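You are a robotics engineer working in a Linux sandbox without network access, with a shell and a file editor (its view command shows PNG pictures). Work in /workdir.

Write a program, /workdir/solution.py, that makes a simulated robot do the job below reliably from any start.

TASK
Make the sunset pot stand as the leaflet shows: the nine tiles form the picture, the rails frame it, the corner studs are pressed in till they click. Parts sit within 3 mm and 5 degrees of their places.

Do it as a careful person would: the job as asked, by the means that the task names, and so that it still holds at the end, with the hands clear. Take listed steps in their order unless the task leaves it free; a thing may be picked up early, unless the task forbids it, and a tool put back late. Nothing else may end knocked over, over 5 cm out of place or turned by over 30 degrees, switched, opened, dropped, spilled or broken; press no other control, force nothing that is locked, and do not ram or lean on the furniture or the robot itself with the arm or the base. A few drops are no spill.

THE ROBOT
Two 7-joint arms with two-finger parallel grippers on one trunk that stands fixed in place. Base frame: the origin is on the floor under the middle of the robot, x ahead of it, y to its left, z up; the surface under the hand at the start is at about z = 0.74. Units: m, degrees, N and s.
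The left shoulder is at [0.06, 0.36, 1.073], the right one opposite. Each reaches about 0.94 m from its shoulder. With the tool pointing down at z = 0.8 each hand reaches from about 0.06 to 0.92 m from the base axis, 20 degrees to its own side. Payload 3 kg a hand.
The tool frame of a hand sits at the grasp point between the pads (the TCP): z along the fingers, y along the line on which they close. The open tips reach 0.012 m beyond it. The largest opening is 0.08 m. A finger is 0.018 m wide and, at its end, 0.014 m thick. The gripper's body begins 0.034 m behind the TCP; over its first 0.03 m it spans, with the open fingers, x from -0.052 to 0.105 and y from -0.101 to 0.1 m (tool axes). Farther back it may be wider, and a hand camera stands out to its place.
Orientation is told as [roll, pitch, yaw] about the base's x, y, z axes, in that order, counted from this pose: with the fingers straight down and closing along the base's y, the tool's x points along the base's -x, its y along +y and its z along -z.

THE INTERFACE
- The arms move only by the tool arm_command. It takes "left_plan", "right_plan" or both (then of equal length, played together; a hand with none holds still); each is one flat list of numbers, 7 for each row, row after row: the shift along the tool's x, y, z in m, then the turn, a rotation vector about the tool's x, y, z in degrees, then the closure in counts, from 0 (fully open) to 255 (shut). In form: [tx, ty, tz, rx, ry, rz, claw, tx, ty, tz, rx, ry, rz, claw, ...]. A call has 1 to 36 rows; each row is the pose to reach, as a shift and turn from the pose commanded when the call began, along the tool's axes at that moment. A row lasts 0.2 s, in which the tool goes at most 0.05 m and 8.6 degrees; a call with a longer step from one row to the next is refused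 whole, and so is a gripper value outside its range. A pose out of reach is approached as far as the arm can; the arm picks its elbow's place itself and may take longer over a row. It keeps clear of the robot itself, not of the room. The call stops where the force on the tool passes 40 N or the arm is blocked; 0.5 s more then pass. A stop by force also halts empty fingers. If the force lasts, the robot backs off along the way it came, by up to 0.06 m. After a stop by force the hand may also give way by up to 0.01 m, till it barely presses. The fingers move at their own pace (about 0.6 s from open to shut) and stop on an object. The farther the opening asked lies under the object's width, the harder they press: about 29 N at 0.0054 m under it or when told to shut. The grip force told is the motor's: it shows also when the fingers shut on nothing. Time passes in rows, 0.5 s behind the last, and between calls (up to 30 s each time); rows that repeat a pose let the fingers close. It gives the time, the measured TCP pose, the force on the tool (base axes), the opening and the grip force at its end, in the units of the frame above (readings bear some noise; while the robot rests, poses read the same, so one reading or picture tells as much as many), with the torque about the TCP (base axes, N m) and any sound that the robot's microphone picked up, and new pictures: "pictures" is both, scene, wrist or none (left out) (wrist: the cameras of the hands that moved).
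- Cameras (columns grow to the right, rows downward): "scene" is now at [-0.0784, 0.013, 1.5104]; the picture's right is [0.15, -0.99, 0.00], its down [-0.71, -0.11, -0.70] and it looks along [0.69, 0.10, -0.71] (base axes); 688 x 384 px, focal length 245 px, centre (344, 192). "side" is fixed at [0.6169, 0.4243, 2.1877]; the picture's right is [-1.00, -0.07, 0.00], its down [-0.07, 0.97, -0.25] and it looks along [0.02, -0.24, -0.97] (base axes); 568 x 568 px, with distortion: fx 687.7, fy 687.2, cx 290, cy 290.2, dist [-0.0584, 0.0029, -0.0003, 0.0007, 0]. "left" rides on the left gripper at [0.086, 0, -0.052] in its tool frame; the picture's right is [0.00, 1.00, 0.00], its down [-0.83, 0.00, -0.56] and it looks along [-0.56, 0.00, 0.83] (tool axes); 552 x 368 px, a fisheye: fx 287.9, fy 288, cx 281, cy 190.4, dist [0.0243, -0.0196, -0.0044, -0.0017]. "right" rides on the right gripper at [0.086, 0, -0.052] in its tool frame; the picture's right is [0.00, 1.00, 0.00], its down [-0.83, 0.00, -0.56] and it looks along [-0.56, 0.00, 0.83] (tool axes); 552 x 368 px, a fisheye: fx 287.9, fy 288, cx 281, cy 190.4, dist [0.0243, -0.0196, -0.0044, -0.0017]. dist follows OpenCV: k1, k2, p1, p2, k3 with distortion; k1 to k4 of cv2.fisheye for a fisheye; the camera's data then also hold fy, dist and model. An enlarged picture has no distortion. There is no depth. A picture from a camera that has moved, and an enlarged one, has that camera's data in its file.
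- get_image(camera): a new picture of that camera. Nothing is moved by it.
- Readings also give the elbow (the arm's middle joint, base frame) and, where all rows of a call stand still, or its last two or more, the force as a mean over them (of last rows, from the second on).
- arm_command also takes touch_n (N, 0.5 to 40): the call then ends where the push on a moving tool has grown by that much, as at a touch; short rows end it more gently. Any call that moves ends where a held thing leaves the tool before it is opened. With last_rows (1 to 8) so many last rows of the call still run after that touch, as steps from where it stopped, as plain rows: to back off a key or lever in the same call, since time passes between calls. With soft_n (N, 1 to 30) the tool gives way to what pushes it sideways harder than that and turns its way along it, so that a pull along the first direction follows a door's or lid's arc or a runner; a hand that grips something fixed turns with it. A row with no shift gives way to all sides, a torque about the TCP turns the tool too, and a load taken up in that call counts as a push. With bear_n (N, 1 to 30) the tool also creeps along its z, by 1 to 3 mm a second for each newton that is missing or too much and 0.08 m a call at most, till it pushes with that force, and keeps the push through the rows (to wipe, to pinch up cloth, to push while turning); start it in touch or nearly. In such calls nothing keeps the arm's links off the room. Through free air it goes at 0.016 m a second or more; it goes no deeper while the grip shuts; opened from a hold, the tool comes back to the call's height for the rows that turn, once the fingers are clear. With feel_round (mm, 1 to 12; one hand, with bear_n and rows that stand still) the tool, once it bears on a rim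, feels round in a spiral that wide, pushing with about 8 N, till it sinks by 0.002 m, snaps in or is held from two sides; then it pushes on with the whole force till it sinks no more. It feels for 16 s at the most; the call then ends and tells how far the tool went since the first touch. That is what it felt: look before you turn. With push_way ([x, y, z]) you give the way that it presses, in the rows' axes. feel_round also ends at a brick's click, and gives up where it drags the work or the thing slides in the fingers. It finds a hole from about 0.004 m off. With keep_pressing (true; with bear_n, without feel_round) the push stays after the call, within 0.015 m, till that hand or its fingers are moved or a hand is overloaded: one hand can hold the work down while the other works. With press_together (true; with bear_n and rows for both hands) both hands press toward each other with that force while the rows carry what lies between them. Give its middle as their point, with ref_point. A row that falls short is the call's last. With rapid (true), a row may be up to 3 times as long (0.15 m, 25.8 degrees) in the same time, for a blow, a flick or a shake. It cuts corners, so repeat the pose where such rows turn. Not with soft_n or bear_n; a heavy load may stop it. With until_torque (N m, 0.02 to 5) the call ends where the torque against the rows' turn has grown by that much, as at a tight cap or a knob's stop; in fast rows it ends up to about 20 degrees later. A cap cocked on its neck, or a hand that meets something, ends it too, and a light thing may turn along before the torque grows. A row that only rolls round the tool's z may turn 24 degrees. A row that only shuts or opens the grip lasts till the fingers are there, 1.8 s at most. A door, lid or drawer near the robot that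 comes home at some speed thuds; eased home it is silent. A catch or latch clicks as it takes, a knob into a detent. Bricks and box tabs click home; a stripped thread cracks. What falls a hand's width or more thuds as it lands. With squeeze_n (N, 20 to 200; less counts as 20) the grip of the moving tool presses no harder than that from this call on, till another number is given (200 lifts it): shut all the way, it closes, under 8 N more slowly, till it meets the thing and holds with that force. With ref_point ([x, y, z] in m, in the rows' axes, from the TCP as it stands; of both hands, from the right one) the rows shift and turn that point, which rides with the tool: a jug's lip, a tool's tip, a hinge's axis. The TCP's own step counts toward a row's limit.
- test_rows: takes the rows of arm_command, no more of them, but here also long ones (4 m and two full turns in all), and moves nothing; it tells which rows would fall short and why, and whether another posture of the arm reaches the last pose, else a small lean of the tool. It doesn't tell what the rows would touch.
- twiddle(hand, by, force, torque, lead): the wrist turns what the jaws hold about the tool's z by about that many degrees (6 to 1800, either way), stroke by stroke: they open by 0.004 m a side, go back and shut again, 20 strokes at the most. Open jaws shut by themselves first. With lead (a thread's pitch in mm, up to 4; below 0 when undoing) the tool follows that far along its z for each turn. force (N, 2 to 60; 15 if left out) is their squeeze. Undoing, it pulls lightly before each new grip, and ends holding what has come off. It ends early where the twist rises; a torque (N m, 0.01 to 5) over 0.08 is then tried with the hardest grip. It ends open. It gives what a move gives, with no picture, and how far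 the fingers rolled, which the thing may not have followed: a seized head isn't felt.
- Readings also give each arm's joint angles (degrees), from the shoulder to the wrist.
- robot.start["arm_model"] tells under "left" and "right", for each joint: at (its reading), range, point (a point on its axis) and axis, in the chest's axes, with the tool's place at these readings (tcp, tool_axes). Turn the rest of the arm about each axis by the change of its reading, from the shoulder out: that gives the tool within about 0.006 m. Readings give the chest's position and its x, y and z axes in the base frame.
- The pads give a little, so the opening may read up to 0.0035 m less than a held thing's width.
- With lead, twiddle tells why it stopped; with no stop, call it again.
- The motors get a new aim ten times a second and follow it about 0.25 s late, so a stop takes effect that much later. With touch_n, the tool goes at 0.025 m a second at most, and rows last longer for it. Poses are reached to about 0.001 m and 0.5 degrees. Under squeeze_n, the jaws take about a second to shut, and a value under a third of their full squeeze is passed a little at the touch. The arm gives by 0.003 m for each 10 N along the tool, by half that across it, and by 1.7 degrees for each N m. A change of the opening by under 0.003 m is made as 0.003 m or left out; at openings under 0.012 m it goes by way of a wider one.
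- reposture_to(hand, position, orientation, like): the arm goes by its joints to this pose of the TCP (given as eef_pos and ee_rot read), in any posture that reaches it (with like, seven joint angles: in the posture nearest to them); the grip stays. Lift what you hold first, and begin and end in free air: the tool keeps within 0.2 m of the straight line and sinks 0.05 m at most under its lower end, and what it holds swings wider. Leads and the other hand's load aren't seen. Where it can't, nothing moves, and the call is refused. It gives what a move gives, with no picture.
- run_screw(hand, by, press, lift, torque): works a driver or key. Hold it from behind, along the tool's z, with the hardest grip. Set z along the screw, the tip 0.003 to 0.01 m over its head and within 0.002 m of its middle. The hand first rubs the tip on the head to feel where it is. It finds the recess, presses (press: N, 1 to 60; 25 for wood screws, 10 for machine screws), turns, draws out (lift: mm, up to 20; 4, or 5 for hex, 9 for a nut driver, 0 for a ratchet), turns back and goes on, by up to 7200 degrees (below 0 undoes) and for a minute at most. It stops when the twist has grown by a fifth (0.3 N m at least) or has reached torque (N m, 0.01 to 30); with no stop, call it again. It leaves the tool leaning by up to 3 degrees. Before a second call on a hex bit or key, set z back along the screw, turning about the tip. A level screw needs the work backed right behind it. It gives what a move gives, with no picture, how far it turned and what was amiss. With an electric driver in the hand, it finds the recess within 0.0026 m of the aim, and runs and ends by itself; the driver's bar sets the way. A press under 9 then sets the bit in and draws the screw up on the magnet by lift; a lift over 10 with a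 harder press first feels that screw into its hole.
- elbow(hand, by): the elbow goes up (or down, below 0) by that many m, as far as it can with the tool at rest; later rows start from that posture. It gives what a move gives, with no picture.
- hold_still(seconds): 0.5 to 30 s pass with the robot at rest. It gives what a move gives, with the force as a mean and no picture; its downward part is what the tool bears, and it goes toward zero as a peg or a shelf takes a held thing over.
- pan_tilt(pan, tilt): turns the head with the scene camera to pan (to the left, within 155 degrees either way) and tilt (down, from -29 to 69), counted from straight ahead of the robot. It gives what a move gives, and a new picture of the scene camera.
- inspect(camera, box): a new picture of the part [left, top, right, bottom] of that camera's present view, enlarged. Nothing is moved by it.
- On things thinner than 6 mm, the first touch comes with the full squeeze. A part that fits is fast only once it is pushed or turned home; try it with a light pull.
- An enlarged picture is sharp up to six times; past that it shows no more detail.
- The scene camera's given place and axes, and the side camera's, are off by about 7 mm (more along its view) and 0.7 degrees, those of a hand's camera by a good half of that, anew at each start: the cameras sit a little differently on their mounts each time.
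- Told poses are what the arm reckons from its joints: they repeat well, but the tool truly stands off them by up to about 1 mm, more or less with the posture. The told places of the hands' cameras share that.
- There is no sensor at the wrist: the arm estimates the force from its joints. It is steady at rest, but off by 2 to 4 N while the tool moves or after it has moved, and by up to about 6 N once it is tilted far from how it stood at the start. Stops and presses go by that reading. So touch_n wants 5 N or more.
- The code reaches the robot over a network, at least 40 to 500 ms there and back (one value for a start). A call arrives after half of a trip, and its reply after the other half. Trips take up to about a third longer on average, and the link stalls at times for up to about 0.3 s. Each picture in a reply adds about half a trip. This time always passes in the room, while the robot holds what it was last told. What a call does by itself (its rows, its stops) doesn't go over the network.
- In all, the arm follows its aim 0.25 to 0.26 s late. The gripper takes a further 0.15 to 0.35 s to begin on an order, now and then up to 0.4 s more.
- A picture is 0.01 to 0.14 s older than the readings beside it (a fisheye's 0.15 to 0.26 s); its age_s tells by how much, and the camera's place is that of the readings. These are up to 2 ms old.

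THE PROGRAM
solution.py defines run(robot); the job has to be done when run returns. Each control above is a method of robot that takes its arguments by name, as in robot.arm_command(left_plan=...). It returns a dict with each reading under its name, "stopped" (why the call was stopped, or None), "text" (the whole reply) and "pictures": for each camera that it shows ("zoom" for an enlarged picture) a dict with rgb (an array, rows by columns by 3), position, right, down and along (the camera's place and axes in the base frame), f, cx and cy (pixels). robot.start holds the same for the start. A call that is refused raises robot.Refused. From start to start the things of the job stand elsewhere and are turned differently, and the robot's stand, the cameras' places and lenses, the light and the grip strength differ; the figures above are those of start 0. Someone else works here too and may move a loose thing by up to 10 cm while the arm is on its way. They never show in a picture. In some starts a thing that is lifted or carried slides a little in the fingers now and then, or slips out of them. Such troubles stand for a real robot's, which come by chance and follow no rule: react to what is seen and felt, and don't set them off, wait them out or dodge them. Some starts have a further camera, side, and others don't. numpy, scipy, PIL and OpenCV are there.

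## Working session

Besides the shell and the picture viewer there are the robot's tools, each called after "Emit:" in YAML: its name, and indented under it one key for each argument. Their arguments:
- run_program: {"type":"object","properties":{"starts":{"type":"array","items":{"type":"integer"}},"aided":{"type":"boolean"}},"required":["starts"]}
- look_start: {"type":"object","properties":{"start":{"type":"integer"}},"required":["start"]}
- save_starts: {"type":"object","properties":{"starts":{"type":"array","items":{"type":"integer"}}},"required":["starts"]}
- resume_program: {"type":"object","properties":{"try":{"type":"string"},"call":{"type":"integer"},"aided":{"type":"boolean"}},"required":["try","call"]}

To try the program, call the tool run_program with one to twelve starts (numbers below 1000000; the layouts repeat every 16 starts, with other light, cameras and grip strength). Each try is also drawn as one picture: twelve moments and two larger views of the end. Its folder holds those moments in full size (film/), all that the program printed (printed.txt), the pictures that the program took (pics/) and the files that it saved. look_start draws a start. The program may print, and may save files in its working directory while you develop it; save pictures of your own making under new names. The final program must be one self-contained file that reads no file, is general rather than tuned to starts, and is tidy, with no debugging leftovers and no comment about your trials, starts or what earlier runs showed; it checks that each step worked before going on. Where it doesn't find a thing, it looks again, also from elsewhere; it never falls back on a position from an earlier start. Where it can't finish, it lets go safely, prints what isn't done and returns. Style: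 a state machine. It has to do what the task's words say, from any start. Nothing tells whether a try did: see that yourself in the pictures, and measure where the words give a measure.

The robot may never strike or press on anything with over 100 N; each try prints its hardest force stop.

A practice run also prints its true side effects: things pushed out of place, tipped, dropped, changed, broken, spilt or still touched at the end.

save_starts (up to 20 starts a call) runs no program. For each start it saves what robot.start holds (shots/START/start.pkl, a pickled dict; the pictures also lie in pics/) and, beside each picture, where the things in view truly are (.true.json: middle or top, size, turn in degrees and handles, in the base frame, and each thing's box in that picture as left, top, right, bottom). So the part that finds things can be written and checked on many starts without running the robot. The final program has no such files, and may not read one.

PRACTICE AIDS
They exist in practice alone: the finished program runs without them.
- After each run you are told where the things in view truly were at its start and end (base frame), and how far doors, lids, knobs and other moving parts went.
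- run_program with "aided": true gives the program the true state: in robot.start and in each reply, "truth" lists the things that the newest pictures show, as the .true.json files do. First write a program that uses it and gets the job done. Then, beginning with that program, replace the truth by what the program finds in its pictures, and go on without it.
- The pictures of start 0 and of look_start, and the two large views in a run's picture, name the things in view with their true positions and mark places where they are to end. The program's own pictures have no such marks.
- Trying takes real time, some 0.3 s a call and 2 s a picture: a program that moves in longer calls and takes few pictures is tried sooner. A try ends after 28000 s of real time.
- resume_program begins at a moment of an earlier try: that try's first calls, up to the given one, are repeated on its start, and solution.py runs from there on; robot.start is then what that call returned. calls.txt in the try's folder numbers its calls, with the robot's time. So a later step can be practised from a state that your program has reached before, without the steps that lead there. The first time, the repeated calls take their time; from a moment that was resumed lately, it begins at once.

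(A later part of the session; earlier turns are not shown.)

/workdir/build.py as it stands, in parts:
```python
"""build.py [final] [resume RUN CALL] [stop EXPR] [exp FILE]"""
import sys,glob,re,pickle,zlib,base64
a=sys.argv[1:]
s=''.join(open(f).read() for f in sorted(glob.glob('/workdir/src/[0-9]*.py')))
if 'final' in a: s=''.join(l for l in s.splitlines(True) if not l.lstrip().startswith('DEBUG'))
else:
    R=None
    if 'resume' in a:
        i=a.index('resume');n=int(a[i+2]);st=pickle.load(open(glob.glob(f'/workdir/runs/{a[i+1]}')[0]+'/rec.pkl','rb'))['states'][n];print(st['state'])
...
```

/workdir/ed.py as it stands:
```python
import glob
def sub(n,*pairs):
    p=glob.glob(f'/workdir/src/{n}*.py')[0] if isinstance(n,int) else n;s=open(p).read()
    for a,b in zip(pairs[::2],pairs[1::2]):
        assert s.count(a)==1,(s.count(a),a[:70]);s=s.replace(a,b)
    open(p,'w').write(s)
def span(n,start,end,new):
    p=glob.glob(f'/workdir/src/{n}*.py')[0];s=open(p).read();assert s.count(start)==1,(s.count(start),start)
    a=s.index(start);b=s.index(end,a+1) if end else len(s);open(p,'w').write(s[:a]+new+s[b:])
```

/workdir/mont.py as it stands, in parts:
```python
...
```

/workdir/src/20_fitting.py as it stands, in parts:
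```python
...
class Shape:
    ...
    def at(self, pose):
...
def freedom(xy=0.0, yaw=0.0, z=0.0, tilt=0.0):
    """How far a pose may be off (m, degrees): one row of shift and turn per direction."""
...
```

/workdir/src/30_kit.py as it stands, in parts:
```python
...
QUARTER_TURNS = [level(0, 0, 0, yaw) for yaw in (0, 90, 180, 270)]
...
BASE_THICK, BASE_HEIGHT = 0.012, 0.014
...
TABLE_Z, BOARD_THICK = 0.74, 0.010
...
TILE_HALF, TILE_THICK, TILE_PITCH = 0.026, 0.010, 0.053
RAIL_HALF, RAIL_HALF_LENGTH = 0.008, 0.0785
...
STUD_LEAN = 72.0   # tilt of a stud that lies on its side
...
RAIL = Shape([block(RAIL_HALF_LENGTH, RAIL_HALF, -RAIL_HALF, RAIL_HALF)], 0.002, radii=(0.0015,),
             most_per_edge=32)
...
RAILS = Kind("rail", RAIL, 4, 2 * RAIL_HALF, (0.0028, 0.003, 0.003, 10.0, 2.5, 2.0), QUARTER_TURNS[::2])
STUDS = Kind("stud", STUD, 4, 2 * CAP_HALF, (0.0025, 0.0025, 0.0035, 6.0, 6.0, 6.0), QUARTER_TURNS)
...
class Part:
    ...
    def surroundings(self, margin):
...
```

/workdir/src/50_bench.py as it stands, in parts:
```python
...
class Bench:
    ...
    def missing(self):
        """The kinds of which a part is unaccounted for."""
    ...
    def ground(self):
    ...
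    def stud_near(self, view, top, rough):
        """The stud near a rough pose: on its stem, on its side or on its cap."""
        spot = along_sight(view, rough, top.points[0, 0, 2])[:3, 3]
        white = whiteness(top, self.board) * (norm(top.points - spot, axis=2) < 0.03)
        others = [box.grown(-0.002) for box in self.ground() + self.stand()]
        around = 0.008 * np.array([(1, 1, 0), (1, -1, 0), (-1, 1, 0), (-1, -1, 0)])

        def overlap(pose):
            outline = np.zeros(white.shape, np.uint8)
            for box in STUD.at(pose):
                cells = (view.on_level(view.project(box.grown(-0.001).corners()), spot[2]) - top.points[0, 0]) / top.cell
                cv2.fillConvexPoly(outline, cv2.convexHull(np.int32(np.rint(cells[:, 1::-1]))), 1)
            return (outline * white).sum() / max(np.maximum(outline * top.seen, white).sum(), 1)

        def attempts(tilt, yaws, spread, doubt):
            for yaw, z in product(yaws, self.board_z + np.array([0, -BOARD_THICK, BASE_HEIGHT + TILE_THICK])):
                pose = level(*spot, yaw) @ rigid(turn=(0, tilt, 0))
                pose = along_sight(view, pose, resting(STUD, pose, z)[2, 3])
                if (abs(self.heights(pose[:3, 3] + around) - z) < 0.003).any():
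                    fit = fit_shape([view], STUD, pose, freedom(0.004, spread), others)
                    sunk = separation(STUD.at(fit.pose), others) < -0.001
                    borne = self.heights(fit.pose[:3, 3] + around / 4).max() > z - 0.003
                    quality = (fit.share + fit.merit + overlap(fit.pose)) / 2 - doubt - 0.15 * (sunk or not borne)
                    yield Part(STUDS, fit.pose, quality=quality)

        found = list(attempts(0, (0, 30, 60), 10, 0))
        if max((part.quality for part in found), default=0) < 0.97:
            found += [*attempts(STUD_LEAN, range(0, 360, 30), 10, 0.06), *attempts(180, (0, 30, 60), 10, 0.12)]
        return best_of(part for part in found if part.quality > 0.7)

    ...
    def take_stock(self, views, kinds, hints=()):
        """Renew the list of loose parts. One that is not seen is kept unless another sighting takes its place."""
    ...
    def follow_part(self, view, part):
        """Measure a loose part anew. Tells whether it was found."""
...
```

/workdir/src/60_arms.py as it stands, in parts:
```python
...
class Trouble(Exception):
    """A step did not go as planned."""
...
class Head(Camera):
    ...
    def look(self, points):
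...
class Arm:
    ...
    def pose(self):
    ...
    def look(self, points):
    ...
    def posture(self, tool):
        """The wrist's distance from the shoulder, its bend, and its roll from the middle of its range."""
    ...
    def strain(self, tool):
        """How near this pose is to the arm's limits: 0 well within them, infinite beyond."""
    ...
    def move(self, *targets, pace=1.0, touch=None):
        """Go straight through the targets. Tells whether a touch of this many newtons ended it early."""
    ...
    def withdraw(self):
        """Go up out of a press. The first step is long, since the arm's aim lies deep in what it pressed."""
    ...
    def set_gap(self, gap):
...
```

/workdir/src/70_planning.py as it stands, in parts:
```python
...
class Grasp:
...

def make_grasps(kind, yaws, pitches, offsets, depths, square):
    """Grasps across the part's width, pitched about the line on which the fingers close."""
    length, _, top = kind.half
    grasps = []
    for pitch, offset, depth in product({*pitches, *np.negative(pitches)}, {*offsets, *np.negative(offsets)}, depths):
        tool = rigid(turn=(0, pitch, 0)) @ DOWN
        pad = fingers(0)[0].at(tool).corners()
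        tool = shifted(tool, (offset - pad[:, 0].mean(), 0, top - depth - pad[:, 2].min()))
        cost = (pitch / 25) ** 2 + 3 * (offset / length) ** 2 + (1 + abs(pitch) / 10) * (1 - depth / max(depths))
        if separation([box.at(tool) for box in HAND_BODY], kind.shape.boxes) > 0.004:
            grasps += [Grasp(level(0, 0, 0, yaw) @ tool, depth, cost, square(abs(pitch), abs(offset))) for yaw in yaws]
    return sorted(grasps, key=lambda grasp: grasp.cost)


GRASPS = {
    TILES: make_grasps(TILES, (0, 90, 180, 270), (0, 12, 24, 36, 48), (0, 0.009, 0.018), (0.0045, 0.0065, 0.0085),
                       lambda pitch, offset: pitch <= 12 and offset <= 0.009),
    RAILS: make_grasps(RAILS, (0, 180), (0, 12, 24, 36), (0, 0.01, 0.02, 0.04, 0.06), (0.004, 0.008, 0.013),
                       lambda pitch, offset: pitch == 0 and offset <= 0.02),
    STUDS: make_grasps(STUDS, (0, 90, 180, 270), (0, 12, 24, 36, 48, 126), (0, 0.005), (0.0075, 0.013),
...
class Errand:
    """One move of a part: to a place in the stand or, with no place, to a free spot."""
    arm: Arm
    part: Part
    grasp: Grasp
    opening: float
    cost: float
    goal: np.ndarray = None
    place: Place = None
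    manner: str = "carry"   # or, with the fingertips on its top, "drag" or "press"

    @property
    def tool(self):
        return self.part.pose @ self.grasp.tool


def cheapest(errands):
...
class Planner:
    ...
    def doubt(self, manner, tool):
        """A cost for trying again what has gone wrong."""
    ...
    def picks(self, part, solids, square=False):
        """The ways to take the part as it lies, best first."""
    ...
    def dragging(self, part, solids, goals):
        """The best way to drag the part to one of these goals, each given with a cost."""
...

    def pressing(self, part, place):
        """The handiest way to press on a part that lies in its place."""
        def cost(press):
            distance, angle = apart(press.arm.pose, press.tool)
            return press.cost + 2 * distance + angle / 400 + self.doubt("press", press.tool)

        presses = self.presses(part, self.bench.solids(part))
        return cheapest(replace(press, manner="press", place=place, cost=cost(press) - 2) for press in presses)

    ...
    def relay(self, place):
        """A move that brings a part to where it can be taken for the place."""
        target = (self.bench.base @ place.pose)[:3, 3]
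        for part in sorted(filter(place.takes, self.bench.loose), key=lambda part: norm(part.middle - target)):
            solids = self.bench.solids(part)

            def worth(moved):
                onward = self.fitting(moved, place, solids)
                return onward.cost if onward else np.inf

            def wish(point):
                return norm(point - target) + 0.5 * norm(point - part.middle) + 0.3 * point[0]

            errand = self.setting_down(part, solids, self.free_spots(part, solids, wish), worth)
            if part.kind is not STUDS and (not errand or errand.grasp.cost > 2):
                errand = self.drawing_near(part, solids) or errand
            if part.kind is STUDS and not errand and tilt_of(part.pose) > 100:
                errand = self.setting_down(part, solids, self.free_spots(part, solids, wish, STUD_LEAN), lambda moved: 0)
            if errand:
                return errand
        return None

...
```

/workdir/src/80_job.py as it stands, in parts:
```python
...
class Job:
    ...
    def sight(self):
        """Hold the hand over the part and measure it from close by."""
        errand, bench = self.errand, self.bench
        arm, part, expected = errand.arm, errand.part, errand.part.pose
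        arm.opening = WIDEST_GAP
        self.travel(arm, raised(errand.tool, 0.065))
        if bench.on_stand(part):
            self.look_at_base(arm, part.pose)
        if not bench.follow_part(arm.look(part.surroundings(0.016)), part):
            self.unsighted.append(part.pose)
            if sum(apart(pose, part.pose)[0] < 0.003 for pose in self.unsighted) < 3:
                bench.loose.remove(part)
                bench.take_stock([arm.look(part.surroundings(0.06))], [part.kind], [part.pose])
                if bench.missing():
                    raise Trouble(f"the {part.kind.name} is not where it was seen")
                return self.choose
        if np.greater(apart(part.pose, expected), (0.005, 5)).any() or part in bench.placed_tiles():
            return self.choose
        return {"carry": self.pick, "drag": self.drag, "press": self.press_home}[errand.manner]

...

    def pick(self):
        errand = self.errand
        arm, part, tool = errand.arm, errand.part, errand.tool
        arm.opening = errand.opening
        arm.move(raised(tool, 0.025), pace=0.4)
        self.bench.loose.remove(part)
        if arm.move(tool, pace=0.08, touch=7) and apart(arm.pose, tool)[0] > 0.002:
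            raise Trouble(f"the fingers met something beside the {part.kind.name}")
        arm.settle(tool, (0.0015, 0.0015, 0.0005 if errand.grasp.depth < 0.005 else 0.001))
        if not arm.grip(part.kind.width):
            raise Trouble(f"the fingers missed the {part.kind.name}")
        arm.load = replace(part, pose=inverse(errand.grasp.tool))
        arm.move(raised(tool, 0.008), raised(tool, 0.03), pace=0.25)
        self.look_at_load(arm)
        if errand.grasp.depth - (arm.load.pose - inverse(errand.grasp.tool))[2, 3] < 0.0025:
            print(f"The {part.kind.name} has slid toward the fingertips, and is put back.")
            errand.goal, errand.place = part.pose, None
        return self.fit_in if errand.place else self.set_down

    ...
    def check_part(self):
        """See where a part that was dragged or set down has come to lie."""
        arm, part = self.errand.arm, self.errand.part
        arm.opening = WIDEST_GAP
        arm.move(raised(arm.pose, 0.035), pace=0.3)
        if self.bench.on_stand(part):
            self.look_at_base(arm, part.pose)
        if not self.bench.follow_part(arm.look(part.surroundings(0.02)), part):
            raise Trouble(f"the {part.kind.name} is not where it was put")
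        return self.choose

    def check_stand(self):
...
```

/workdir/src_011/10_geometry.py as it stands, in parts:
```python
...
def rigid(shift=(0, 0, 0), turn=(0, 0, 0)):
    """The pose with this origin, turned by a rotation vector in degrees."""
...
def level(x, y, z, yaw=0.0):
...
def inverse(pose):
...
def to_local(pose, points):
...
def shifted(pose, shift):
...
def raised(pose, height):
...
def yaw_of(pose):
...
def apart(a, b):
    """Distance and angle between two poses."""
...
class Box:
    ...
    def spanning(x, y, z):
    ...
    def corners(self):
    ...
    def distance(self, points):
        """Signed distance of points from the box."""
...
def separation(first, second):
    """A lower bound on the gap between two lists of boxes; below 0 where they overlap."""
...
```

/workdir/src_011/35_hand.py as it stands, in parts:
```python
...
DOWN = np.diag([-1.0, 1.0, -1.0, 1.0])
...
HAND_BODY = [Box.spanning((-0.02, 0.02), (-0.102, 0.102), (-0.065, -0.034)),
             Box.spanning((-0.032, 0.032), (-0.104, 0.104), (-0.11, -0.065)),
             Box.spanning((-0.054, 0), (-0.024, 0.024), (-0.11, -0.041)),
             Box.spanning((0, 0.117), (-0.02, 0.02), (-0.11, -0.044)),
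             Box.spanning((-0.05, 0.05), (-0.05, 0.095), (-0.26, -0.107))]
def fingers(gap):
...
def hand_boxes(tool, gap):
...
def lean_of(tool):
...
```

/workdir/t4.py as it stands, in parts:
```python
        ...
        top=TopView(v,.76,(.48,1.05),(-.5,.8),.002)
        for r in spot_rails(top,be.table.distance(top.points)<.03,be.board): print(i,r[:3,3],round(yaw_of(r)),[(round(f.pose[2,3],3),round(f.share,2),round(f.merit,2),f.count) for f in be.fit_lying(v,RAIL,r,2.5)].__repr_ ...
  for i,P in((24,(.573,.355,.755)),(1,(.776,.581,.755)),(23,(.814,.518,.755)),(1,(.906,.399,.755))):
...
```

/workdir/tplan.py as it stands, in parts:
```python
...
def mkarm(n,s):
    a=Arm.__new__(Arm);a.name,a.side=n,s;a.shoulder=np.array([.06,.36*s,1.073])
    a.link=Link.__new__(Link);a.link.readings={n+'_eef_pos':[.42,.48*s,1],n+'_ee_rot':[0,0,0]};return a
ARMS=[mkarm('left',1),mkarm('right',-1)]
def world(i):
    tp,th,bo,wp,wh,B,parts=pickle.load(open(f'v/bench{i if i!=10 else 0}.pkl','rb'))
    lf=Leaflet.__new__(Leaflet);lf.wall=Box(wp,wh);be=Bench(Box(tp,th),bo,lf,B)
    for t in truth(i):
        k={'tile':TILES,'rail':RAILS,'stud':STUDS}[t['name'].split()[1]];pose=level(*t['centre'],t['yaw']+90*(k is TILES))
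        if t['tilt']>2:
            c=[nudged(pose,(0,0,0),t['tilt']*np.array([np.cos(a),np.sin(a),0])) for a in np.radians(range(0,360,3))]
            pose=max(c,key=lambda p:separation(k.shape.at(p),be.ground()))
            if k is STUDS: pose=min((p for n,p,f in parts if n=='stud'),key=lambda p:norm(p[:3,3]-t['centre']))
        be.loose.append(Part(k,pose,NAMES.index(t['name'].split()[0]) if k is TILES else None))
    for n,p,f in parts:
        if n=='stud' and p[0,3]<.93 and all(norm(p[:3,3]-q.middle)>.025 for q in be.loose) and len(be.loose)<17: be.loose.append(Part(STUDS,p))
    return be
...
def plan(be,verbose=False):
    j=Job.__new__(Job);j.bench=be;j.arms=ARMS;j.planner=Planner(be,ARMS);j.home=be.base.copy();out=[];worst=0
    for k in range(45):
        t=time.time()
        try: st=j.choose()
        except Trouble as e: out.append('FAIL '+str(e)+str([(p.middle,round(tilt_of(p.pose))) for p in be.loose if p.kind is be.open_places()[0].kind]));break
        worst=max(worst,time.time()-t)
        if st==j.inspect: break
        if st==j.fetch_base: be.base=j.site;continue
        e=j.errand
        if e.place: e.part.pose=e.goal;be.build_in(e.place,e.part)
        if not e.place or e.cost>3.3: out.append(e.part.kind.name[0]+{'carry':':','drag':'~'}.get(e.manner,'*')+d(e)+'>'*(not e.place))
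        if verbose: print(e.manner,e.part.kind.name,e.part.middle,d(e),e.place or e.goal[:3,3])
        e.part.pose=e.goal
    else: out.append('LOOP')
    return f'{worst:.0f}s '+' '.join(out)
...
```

View /workdir/v/m.png

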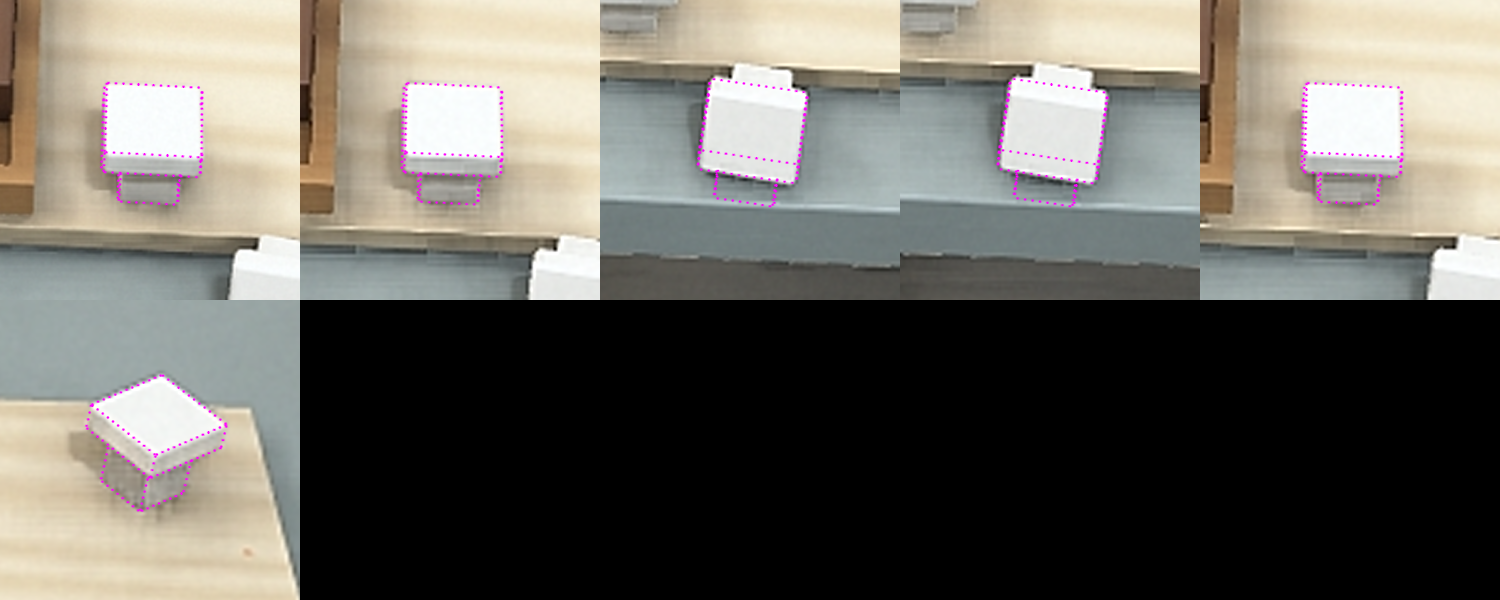

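```bash
cd /workdir && python3 - <<'E'
from ed import *
sub(50,'''        found = list(attempts(0, (0, 30, 60), 10, 0))
        if max((part.quality for part in found), default=0) < 0.97:
            found += [*attempts(STUD_LEAN, range(0, 360, 30), 10, 0.06), *attempts(180, (0, 30, 60), 10, 0.12)]
''','''        found = *attempts(0, 90, 0), *attempts(STUD_LEAN, 360, 0.06), *attempts(180, 90, 0.12)
''','def attempts(tilt, yaws, spread, doubt):\n            for yaw, z in product(yaws, self.board_z + np.array([0, -BOARD_THICK, BASE_HEIGHT + TILE_THICK])):',
'def attempts(tilt, period, doubt):\n            for yaw, z in product(range(0, period, 30), floors):',
'freedom(0.004, spread), others)\n                    sunk','freedom(0.004, 10), others)\n                    sunk',
'''(-1, 1, 0), (-1, -1, 0)])
''','''(-1, 1, 0), (-1, -1, 0)])
        floors = self.board_z + np.array([0, -BOARD_THICK, BASE_HEIGHT + TILE_THICK])
''')
sub(80,'''                bench.loose.remove(part)
                bench.take_stock([arm.look(part.surroundings(0.06))], [part.kind], [part.pose])
                if bench.missing():
                    raise Trouble(f"the {part.kind.name} is not where it was seen")
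                return self.choose
''','''                return self.find_again
''',
'''        if not self.bench.follow_part(arm.look(part.surroundings(0.02)), part):
            raise Trouble(f"the {part.kind.name} is not where it was put")
        return self.choose
''','''        return self.choose if self.bench.follow_part(arm.look(part.surroundings(0.02)), part) else self.find_again

    def find_again(self):
        """Look round a part that does not lie as it was thought to."""
        bench, part = self.bench, self.errand.part
        count = len(bench.loose)
        bench.loose.remove(part)
        bench.take_stock([self.errand.arm.look(part.surroundings(0.06))], [part.kind], [part.pose])
        if len(bench.loose) < count:
            raise Trouble(f"the {part.kind.name} is not where it should be")
        return self.choose
''',
'"drag": self.drag, "press"','"drag": self.drag, "swing": self.swing, "press"',
'''    def pick(self):''','''    def swing(self):
        """Straddle a rail's end askew, and turn it by shutting the jaws part of the way."""
        errand, arm = self.errand, self.errand.arm
        arm.opening = errand.opening
        arm.move(raised(errand.tool, 0.02), pace=0.4)
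        if arm.move(errand.tool, pace=0.06, touch=7) and apart(arm.pose, errand.tool)[0] > 0.002:
            raise Trouble("the fingers met something beside the rail")
        tool, gap = errand.stroke
        arm.move(tool, pace=0.04, touch=10)
        arm.set_gap(gap)
        arm.set_gap(gap + 0.008)
        arm.withdraw()
        errand.part.pose = errand.goal
        return self.check_part

    def pick(self):''')
sub(70,'''def make_grasps(kind, yaws, pitches, offsets, depths, square):
    """Grasps across the part's width, pitched about the line on which the fingers close."""
''','''def pitched_tool(pitch, tip_z):
    """The tool over the origin, pitched about the line on which the fingers close, with its tips at this height."""
    tool = rigid(turn=(0, pitch, 0)) @ DOWN
    pad = fingers(0)[0].at(tool).corners()
    return shifted(tool, (-pad[:, 0].mean(), 0, tip_z - pad[:, 2].min()))


def make_grasps(kind, yaws, pitches, offsets, depths, square):
''','''        tool = rigid(turn=(0, pitch, 0)) @ DOWN
        pad = fingers(0)[0].at(tool).corners()
        tool = shifted(tool, (offset - pad[:, 0].mean(), 0, top - depth - pad[:, 2].min()))
''','''        tool = shifted(pitched_tool(pitch, top - depth), (offset, 0, 0))
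''','(0, 12, 24, 36), (0, 0.01, 0.02, 0.04, 0.06)','(0, 12, 24, 36, 42), (0, 0.01, 0.02, 0.04, 0.065)',
'''    manner: str = "carry"   # or, with the fingertips on its top, "drag" or "press"
''','''    manner: str = "carry"   # or "swing" between the jaws, or "drag" or "press" with the fingertips on its top
    stroke: tuple = None    # the tool's pose and the opening at the end of a swing
''',
'''    def pressing(self''','''    def swinging(self, part, solids):
        """A stroke that turns a far rail toward the line of the arm, so that a leaning hand can take its end."""
        depth, errands = 0.0045, []

        def straddle(skew):
            """The opening at which jaws that stand askew touch the rail, and how far apart along it they do."""
            secant, slope = 1 / np.cos(np.radians(skew)), abs(np.tan(np.radians(skew)))
            return 2 * (RAIL_HALF * secant + depth * slope), 2 * (RAIL_HALF * slope + depth * secant)

        for arm, turn, skew, swing, pitch, pivot in product(
                self.arms, RAILS.alike, (30, 45, 60, 66), (10, 17, 25), (30, 38, 45), (0, 0.012, 0.024)):
            end = part.pose @ turn @ level(-RAIL_HALF_LENGTH, 0, 0)
            ahead, left, _ = -to_local(end, arm.shoulder)
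            if not swing < abs(np.degrees(np.arctan2(left, ahead))) < 110:
                continue
            skew, swing = np.copysign((skew, swing), left)
            swung = end @ level(pivot, 0, 0, swing) @ level(-pivot, 0, 0)
            (wide, long), (narrow, short) = straddle(skew), straddle(skew - swing)
            jaws = pitched_tool(-pitch, RAIL_HALF - depth) @ QUARTER_TURNS[2]
            first = end @ level(0.008 + long / 2, 0, 0, skew) @ jaws
            last = swung @ level(0.008 + long - short / 2, 0, 0, skew - swing) @ jaws
            goal, opening = swung @ inverse(end) @ part.pose, wide + 0.012
            cost = arm.strain(first) + arm.strain(last) + self.doubt("swing", first) + (abs(skew) - 20 * abs(swing)) / 100
            if (cost < np.inf and separation(RAIL.at(raised(goal, 0.003)), solids) > 0
                    and separation(hand_boxes(first, opening) + hand_boxes(last, opening), solids) > 0):
                grasp = Grasp(inverse(part.pose) @ first, depth, 0, False)
                errands.append(Errand(arm, part, grasp, opening, cost, goal, manner="swing", stroke=(last, narrow)))
        return cheapest(errands)

    def pressing(self''',
'''            if part.kind is STUDS and not errand and''','''            if part.kind is RAILS and not errand and not self.picks(part, self.bench.ground()):
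                errand = self.swinging(part, solids)
            if part.kind is STUDS and not errand and''')
sub('/workdir/tplan.py',"if t['tilt']>2:","if t['tilt']>2 and not(k is RAILS and t['tilt']==90):","print(e.manner,e.part.kind.name,e.part.middle,","print(e.manner,e.opening,e.stroke and e.stroke[1],e.tool[:3,3],e.arm.posture(e.tool),yaw_of(e.part.pose),e.part.kind.name,e.part.middle,","a.link=Link","a.skew=np.zeros(3);a.link=Link")
E
python3 -c "
from tplan import *
print(plan(world(11),True))" | tail -12 | sed 's/np.float64//g'; cat tf2.sh; bash tf2.sh | cut -c1-150
```

```text
carry 0.066 None [ 0.738 -0.103  0.782] ((0.6426015108198407), (46.30687641854462), (-65.75951605903703)) 0.0 tile [ 0.738 -0.103  0.769] r0/4/2.1 the far right tile
carry 0.066 None [ 0.632 -0.102  0.784] ((0.6294941187516887), (35.72609483230276), (-8.41944070246035)) 0.0 tile [ 0.632 -0.103  0.769] l12/4/3.0 the near right tile
carry 0.066 None [0.738 0.003 0.782] ((0.6834401994687712), (54.39943909175461), (72.76898840902464)) 0.0 tile [0.738 0.003 0.769] l0/4/2.2 the far left tile
carry 0.066 None [0.632 0.003 0.782] ((0.5922661630366406), (38.735593995698316), (-103.03064620361965)) 0.0 tile [0.632 0.003 0.769] l0/4/2.4 the near left tile
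carry 0.03 None [0.685 0.038 0.784] ((0.6580438705625694), (49.27358767171558), (-77.48898416881292)) 0.0 rail [0.685 0.038 0.768] r0/4/1.6 the left rail
carry 0.03 None [ 0.597 -0.05   0.784] ((0.5382766638924738), (32.20121814076511), (15.002968470680344)) 90.0 rail [ 0.597 -0.05   0.768] r0/4/1.7 the near rail
carry 0.03 None [ 0.685 -0.138  0.784] ((0.5810150088579019), (37.48271686858389), (-64.55503832919173)) -1.4033418597069752e-14 rail [ 0.685 -0.138  0.768] r0/4/1.6 the right rail
swing 0.07155182433432576 0.03474136505228211 [ 0.923 -0.245  0.767] ((0.7037687269126526), (9.694136049850592), (105.22712889866455)) -86.0 rail [ 0.928 -0.287  0.748] r45/4/-1.8 [ 0.947 -0.283  0.748]
swing 0.059588457268119885 0.035617363563114485 [ 0.928 -0.238  0.767] ((0.7053058457906727), (6.632921615706813), (117.10303907480261)) -69.00000000000001 rail [ 0.947 -0.283  0.748] r45/4/-0.5 [ 0.958 -0.278  0.748]
swing 0.043627416997969515 0.025834261264070683 [ 0.927 -0.229  0.767] ((0.7069165001176285), (9.000979585720309), (110.90126046618934)) -59.00000000000001 rail [ 0.958 -0.278  0.748] r45/4/-0.5 [ 0.969 -0.27   0.748]
swing 0.043627416997969515 0.025834261264070683 [ 0.93  -0.227  0.767] ((0.7076421095947732), (6.569345192723695), (121.77465985305855)) -49.00000000000002 rail [ 0.969 -0.27   0.748] r45/4/-0.4 [ 0.977 -0.261  0.748]
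3s s:l0/13/0.2> t:r0/8/0.1> t:r0/8/0.1> t:r0/4/3.7 r*r45/4/-1.8> r*r45/4/-0.5> r*r45/4/-0.5> r*r45/4/-0.4> FAIL no way is open to fit the far rail[(array([ 0.977, -0.261,  0.748]), 0)]
python3 tfind.py 0 1 2 35 20 21 22 23 > v/a.txt 2>&1 & python3 tfind.py 24 25 27 28 29 30 31 B > v/b.txt 2>&1; wait; cat v/a.txt v/b.txt; python3 mont.py v/m.png 1 0 v/mA.png v/mB.png
0 [9, 4, 4] [1.59, 0.7, 0.93] 1.1mm 20s []
1 [9, 4, 3] [1.57, 0.72, 1.05] 1.3mm 21s ['corner stud[0.552, -0.1] e110 y-39 t-72']
2 [9, 4, 4] [1.59, 0.71, 0.86] 0.9mm 21s []
35 [9, 4, 4] [1.55, 0.71, 0.92] 0.7mm 20s []
20 [9, 4, 4] [1.65, 0.69, 0.91] 0.8mm 19s []
21 [9, 4, 4] [1.58, 0.77, 0.97] 0.6mm 20s []
22 [9, 4, 4] [1.6, 0.7, 0.99] 0.4mm 17s []
23 [9, 4, 4] [1.58, 0.62, 0.95] 1.0mm 17s []
24 [9, 4, 4] [1.48, 0.66, 0.94] 1.1mm 21s []
25 [9, 4, 4] [1.62, 0.68, 0.92] 1.3mm 18s []
27 [9, 4, 4] [1.54, 0.61, 0.92] 1.1mm 19s []
28 [9, 4, 4] [1.58, 0.61, 0.81] 0.6mm 20s []
29 [9, 4, 4] [1.65, 0.7, 0.99] 0.8mm 21s []
30 [9, 4, 4] [1.54, 0.6, 0.95] 1.8mm 20s []
31 [9, 4, 4] [1.62, 0.73, 0.96] 1.1mm 19s []
```

```bash
cd /workdir && python3 - <<'E'
from tplan import *
be=world(11);G=be.ground();arm=ARMS[1]
for yaw in (-49,-39,-29,-19,-5):
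    p=Part(RAILS,level(.918,-.21,.748,yaw)@level(.0785,0,0))
    print(yaw)
    for g in GRASPS[RAILS]:
        t=p.pose@g.tool
        if arm.posture(t)[0]<.7165 and t[2,0]>0:
            print('  ',round(norm(lean_of(t))),g.depth,np.round(arm.posture(t),3),[round(1000*separation([b.at(t)],G),1) for b in HAND_BODY],round(1000*separation([b.at(t) for b in fingers(.03)],G),1))
E
```

```text
-49
-39
-29
-19
   42 0.004 [  0.716  20.008 104.048] [np.float64(29.1), np.float64(44.1), np.float64(11.6), np.float64(35.7), np.float64(63.3)] 9.5
-5
   42 0.013 [  0.714  13.454 119.428] [np.float64(20.1), np.float64(35.1), np.float64(2.6), np.float64(33.5), np.float64(54.3)] 3.0
   42 0.008 [  0.713  12.995 119.405] [np.float64(25.1), np.float64(40.1), np.float64(7.6), np.float64(35.6), np.float64(59.3)] 8.0
   42 0.004 [  0.712  12.705 119.387] [np.float64(29.1), np.float64(44.1), np.float64(11.6), np.float64(37.3), np.float64(63.3)] 10.0
```

```bash
cd /workdir && python3 - <<'E'
from ed import *
sub(70,'(0, 12, 24, 36, 42)','(0, 12, 24, 36, 46)','depth, errands = 0.0045, []','depth, errands = 0.0055, []','(0, 0.012, 0.024)):\n            end','(-0.015, 0, 0.012, 0.024)):\n            end',
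'return 2 * (RAIL_HALF * secant + depth * slope), 2 * (RAIL_HALF * slope + depth * secant)','return 2 * (RAIL_HALF * secant + depth * slope), 2 * (RAIL_HALF * slope + depth * secant)')
sub(35,'Box.spanning((-0.054, 0), (-0.024, 0.024), (-0.11, -0.041))','Box.spanning((-0.052, 0), (-0.024, 0.024), (-0.11, -0.043))')
E
python3 -c "
from tplan import *
print(plan(world(11),True))" | tail -12 | sed 's/np.float64//g' | cut -c1-250; python3 tplan.py 0 1 2 3 4 5 6 7 > /tmp/p1 & python3 tplan.py 8 9 12 13 14 15; wait; cat /tmp/p1
```

```text
carry 0.066 None [ 0.738 -0.103  0.782] ((0.6426015108198407), (46.30687641854462), (-65.75951605903703)) 0.0 tile [ 0.738 -0.103  0.769] r0/4/2.1 the far right tile
carry 0.066 None [ 0.632 -0.102  0.784] ((0.6294941187516887), (35.72609483230276), (-8.41944070246035)) 0.0 tile [ 0.632 -0.103  0.769] l12/4/3.0 the near right tile
carry 0.066 None [0.738 0.003 0.782] ((0.6834401994687712), (54.39943909175461), (72.76898840902464)) 0.0 tile [0.738 0.003 0.769] l0/4/2.2 the far left tile
carry 0.066 None [0.632 0.003 0.782] ((0.5922661630366406), (38.735593995698316), (-103.03064620361965)) 0.0 tile [0.632 0.003 0.769] l0/4/2.4 the near left tile
carry 0.03 None [0.685 0.038 0.784] ((0.6580438705625694), (49.27358767171558), (-77.48898416881292)) 0.0 rail [0.685 0.038 0.768] r0/4/1.6 the left rail
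carry 0.03 None [ 0.597 -0.05   0.784] ((0.5382766638924738), (32.20121814076511), (15.002968470680344)) 90.0 rail [ 0.597 -0.05   0.768] r0/4/1.7 the near rail
carry 0.03 None [ 0.685 -0.138  0.784] ((0.5810150088579019), (37.48271686858389), (-64.55503832919173)) -1.4033418597069752e-14 rail [ 0.685 -0.138  0.768] r0/4/1.6 the right rail
swing 0.07604389788213418 0.03704210186672413 [ 0.923 -0.247  0.766] ((0.7038195370914746), (9.563126373033882), (105.41806851415521)) -86.0 rail [ 0.928 -0.287  0.748] r45/6/-1.7 [ 0.947 -0.283  0.748]
swing 0.06305255888325764 0.038000870748302905 [ 0.929 -0.24   0.766] ((0.7060085602765642), (6.794467803824162), (117.24800014880668)) -69.00000000000001 rail [ 0.947 -0.283  0.748] r45/6/-0.4 [ 0.958 -0.278  0.748]
swing 0.04562741699796952 0.0272346763404901 [ 0.927 -0.23   0.766] ((0.7076911794926805), (9.21438213799118), (111.00354900958826)) -59.00000000000001 rail [ 0.958 -0.278  0.748] r45/6/-0.4 [ 0.969 -0.27   0.748]
swing 0.04562741699796952 0.0272346763404901 [ 0.931 -0.228  0.766] ((0.7086575221169876), (6.913070895273819), (121.8622193931754)) -49.00000000000002 rail [ 0.969 -0.27   0.748] r45/6/-0.2 [ 0.977 -0.261  0.748]
3s s:l0/13/0.2> t:r0/8/0.1> t:r0/8/0.1> t:r0/4/3.7 r*r45/6/-1.7> r*r45/6/-0.4> r*r45/6/-0.4> r*r45/6/-0.2> FAIL no way is open to fit the far rail[(array([ 0.977, -0.261,  0.748]), 0)]
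8 14s 3s t:l0/8/0.1> s:l48/13/2.0> t~l32/0/3.0> t~l32/0/2.5> r:r0/13/2.9>
9 14s 3s t:l0/8/0.0> t:l5/8/0.3> s:r0/13/0.0> t:l0/4/3.5 t~l32/0/3.0> r:r0/13/4.0> s:l48/13/2.1>
12 31s 18s t:l0/8/0.1> t:l12/8/2.8> t~l20/0/2.4> r:r0/13/2.9>
13 11s 4s r:r0/13/0.0> t:l0/8/0.0> r:r0/13/2.1>
14 8s 2s s:l0/13/0.0> t:l0/8/0.1> r:r0/13/3.9>
15 17s 4s s:r0/13/0.0> s:l0/13/0.1> t:l0/8/0.1> t~l32/0/3.8> t:l24/8/1.3> t:l24/8/1.4> r:r12/13/2.1>
0 14s 3s s:l0/13/0.0> r:r0/13/0.0> t:l0/8/0.1> t:l24/8/2.0> r:r0/13/3.0> s:r48/13/1.8>
1 26s 18s s:r0/13/0.0> r:l0/13/0.0> t:l12/4/3.5 t:l24/8/3.5> r:r0/13/1.9>
2 8s 3s s:r0/13/0.0> s:r0/13/0.1> t~l32/0/2.2>
3 25s 17s s:l0/13/0.0> t:l0/8/0.1> t:l12/4/3.4 t~l32/0/2.9> r:r0/13/2.9> s:r36/13/3.6>
4 12s 4s t:r0/8/0.1> r:l0/4/0.7> t~l20/0/2.4> r:r0/13/1.9>
5 15s 6s s:r0/13/0.1> r:r0/13/0.1> t:l0/8/0.0> t:l0/8/0.0> t~l32/0/3.5> t:l12/4/4.0
6 13s 2s r:r12/13/0.2> t:l24/8/2.2> t:l0/8/0.0> t:r0/8/0.2> t:l0/8/0.1> s:l0/13/0.1>
7 13s 2s t:l0/8/0.0> t:l0/8/0.2> t~l32/0/3.4> r:r0/13/2.5> r:r0/13/3.3> s:l36/13/4.7>
```

```bash
cd /workdir && python3 - <<'E'
from tplan import *
be=world(11);G=be.ground();arm=ARMS[1];P=Planner(be,ARMS)
for yaw in (-39,-29,-19,-5):
    p=Part(RAILS,level(.916,-.211,.748,yaw)@level(.0785,0,0))
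    e=P.swinging(p,G)
    print(yaw,e and yaw_of(e.goal),len(P.picks(p,G)))
    for g in GRASPS[RAILS]:
        t=p.pose@g.tool
        if arm.posture(t)[0]<.7165 and t[2,0]>0:
            print('  ',round(norm(lean_of(t))),g.depth,np.round(arm.posture(t),3),np.round([1000*separation([b.at(t)],G) for b in HAND_BODY],1),round(1000*separation([b.at(t) for b in fingers(.03)],G),1))
E
```

```text
-39 None 0
-29 None 0
-19 None 2
   46 0.013 [  0.714  12.836 104.276] [17.3 30.2  0.6 38.7 46.4] 2.0
   46 0.008 [  0.712  12.409 104.243] [22.3 35.2  5.6 43.7 51.4] 5.5
   46 0.004 [  0.711  12.137 104.217] [26.3 39.2  9.6 46.  55.4] 8.3
-5 None 2
   46 0.013 [  0.71    6.202 119.756] [17.3 30.2  0.6 38.7 46.4] 3.0
   36 0.008 [  0.716  22.65  119.237] [29.1 47.1 17.5 24.2 70.5] 8.0
   36 0.004 [  0.715  22.222 119.225] [33.1 51.1 21.5 25.9 74.5] 8.1
   46 0.008 [  0.709   5.891 119.726] [22.3 35.2  5.6 43.7 51.4] 8.0
   46 0.004 [  0.707   5.688 119.702] [26.3 39.2  9.6 47.7 55.4] 12.0
```

```bash
cd /workdir && python3 - <<'E'
from ed import *
sub(70,'''    def swinging(self''','''    def clearing_leaflet(self, part, solids):
        """A drag of a rail along its length, if it lies too near to the leaflet to be swung."""
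        for shift in sorted(0.03 * np.arange(-4, 5), key=abs):
            goal = part.pose @ level(shift, 0, 0)
            boxes = RAIL.at(raised(goal, 0.003))
            on_table = self.bench.table.distance(boxes[0].corners()).max() < 0.025
            if on_table and separation(boxes, solids) > 0 and separation(boxes, [self.bench.leaflet.wall]) > 0.042:
                return self.dragging(part, solids, [(goal, 0)]) if shift else None
        return None

    def swinging(self''','errand = self.swinging(part, solids)','errand = self.clearing_leaflet(part, solids) or self.swinging(part, solids)')
E
python3 -c "
from tplan import *
print(plan(world(11),True))" | tail -10 | sed 's/np.float64//g' | cut -c1-250; python3 build.py stop "sum('recover' in l for l in open('out.txt'))>7"
```

```text
drag 0 None [ 0.926 -0.287  0.771] ((0.6955834348564388), (2.62617590764512), (135.0)) -86.0 rail [ 0.928 -0.287  0.748] r44/0/2.8 [ 0.934 -0.377  0.748]
swing 0.06305255888325764 0.0272346763404901 [ 0.929 -0.33   0.766] ((0.7032387841774425), (9.57038341528638), (104.82011608473539)) -86.0 rail [ 0.934 -0.377  0.748] r45/6/-3.6 [ 0.957 -0.37   0.748]
swing 0.036826061575153904 0.017023492699478723 [ 0.926 -0.317  0.766] ((0.7049244872364323), (12.988890049654849), (98.02642295235319)) -61.0 rail [ 0.957 -0.37   0.748] r45/6/-4.0 [ 0.978 -0.351  0.748]
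carry 0.03 None [ 0.924 -0.311  0.767] ((0.7069959311810144), (15.838244137881325), (91.76347964509489)) -36.00000000000001 rail [ 0.978 -0.351  0.748] r46/4/11.3 [ 0.831 -0.311  0.758]
carry 0.03 None [ 0.773 -0.05   0.784] ((0.6942879634145168), (57.43795805094682), (21.501434324047892)) -90.00000000000001 rail [ 0.773 -0.05   0.768] r0/4/1.6 the far rail
carry 0.04 None [0.773 0.038 0.79 ] ((0.698441725168846), (59.16869985407858), (-110.69545073406329)) -90.00000000000001 stud [0.773 0.038 0.773] l0/8/0.7 the far left stud
carry 0.04 None [0.597 0.038 0.79 ] ((0.5853136414594066), (38.64118353366641), (98.45583786651139)) 180.0 stud [0.597 0.038 0.773] r0/8/0.5 the near left stud
carry 0.04 None [ 0.597 -0.138  0.79 ] ((0.4988410832659438), (28.44027874584102), (-67.46058400149668)) 180.0 stud [ 0.597 -0.138  0.773] r0/8/0.5 the near right stud
carry 0.04 None [ 0.773 -0.138  0.79 ] ((0.6630854432964373), (50.758046815701555), (-62.294522729734695)) -1.4033418597069752e-14 stud [ 0.773 -0.138  0.773] r0/8/0.5 the far right stud
4s s:l0/13/0.2> t:r0/8/0.1> t:r0/8/0.1> t:r0/4/3.7 r~r44/0/2.8> r*r45/6/-3.6> r*r45/6/-4.0> r:r46/4/11.3>
2221 lines
```

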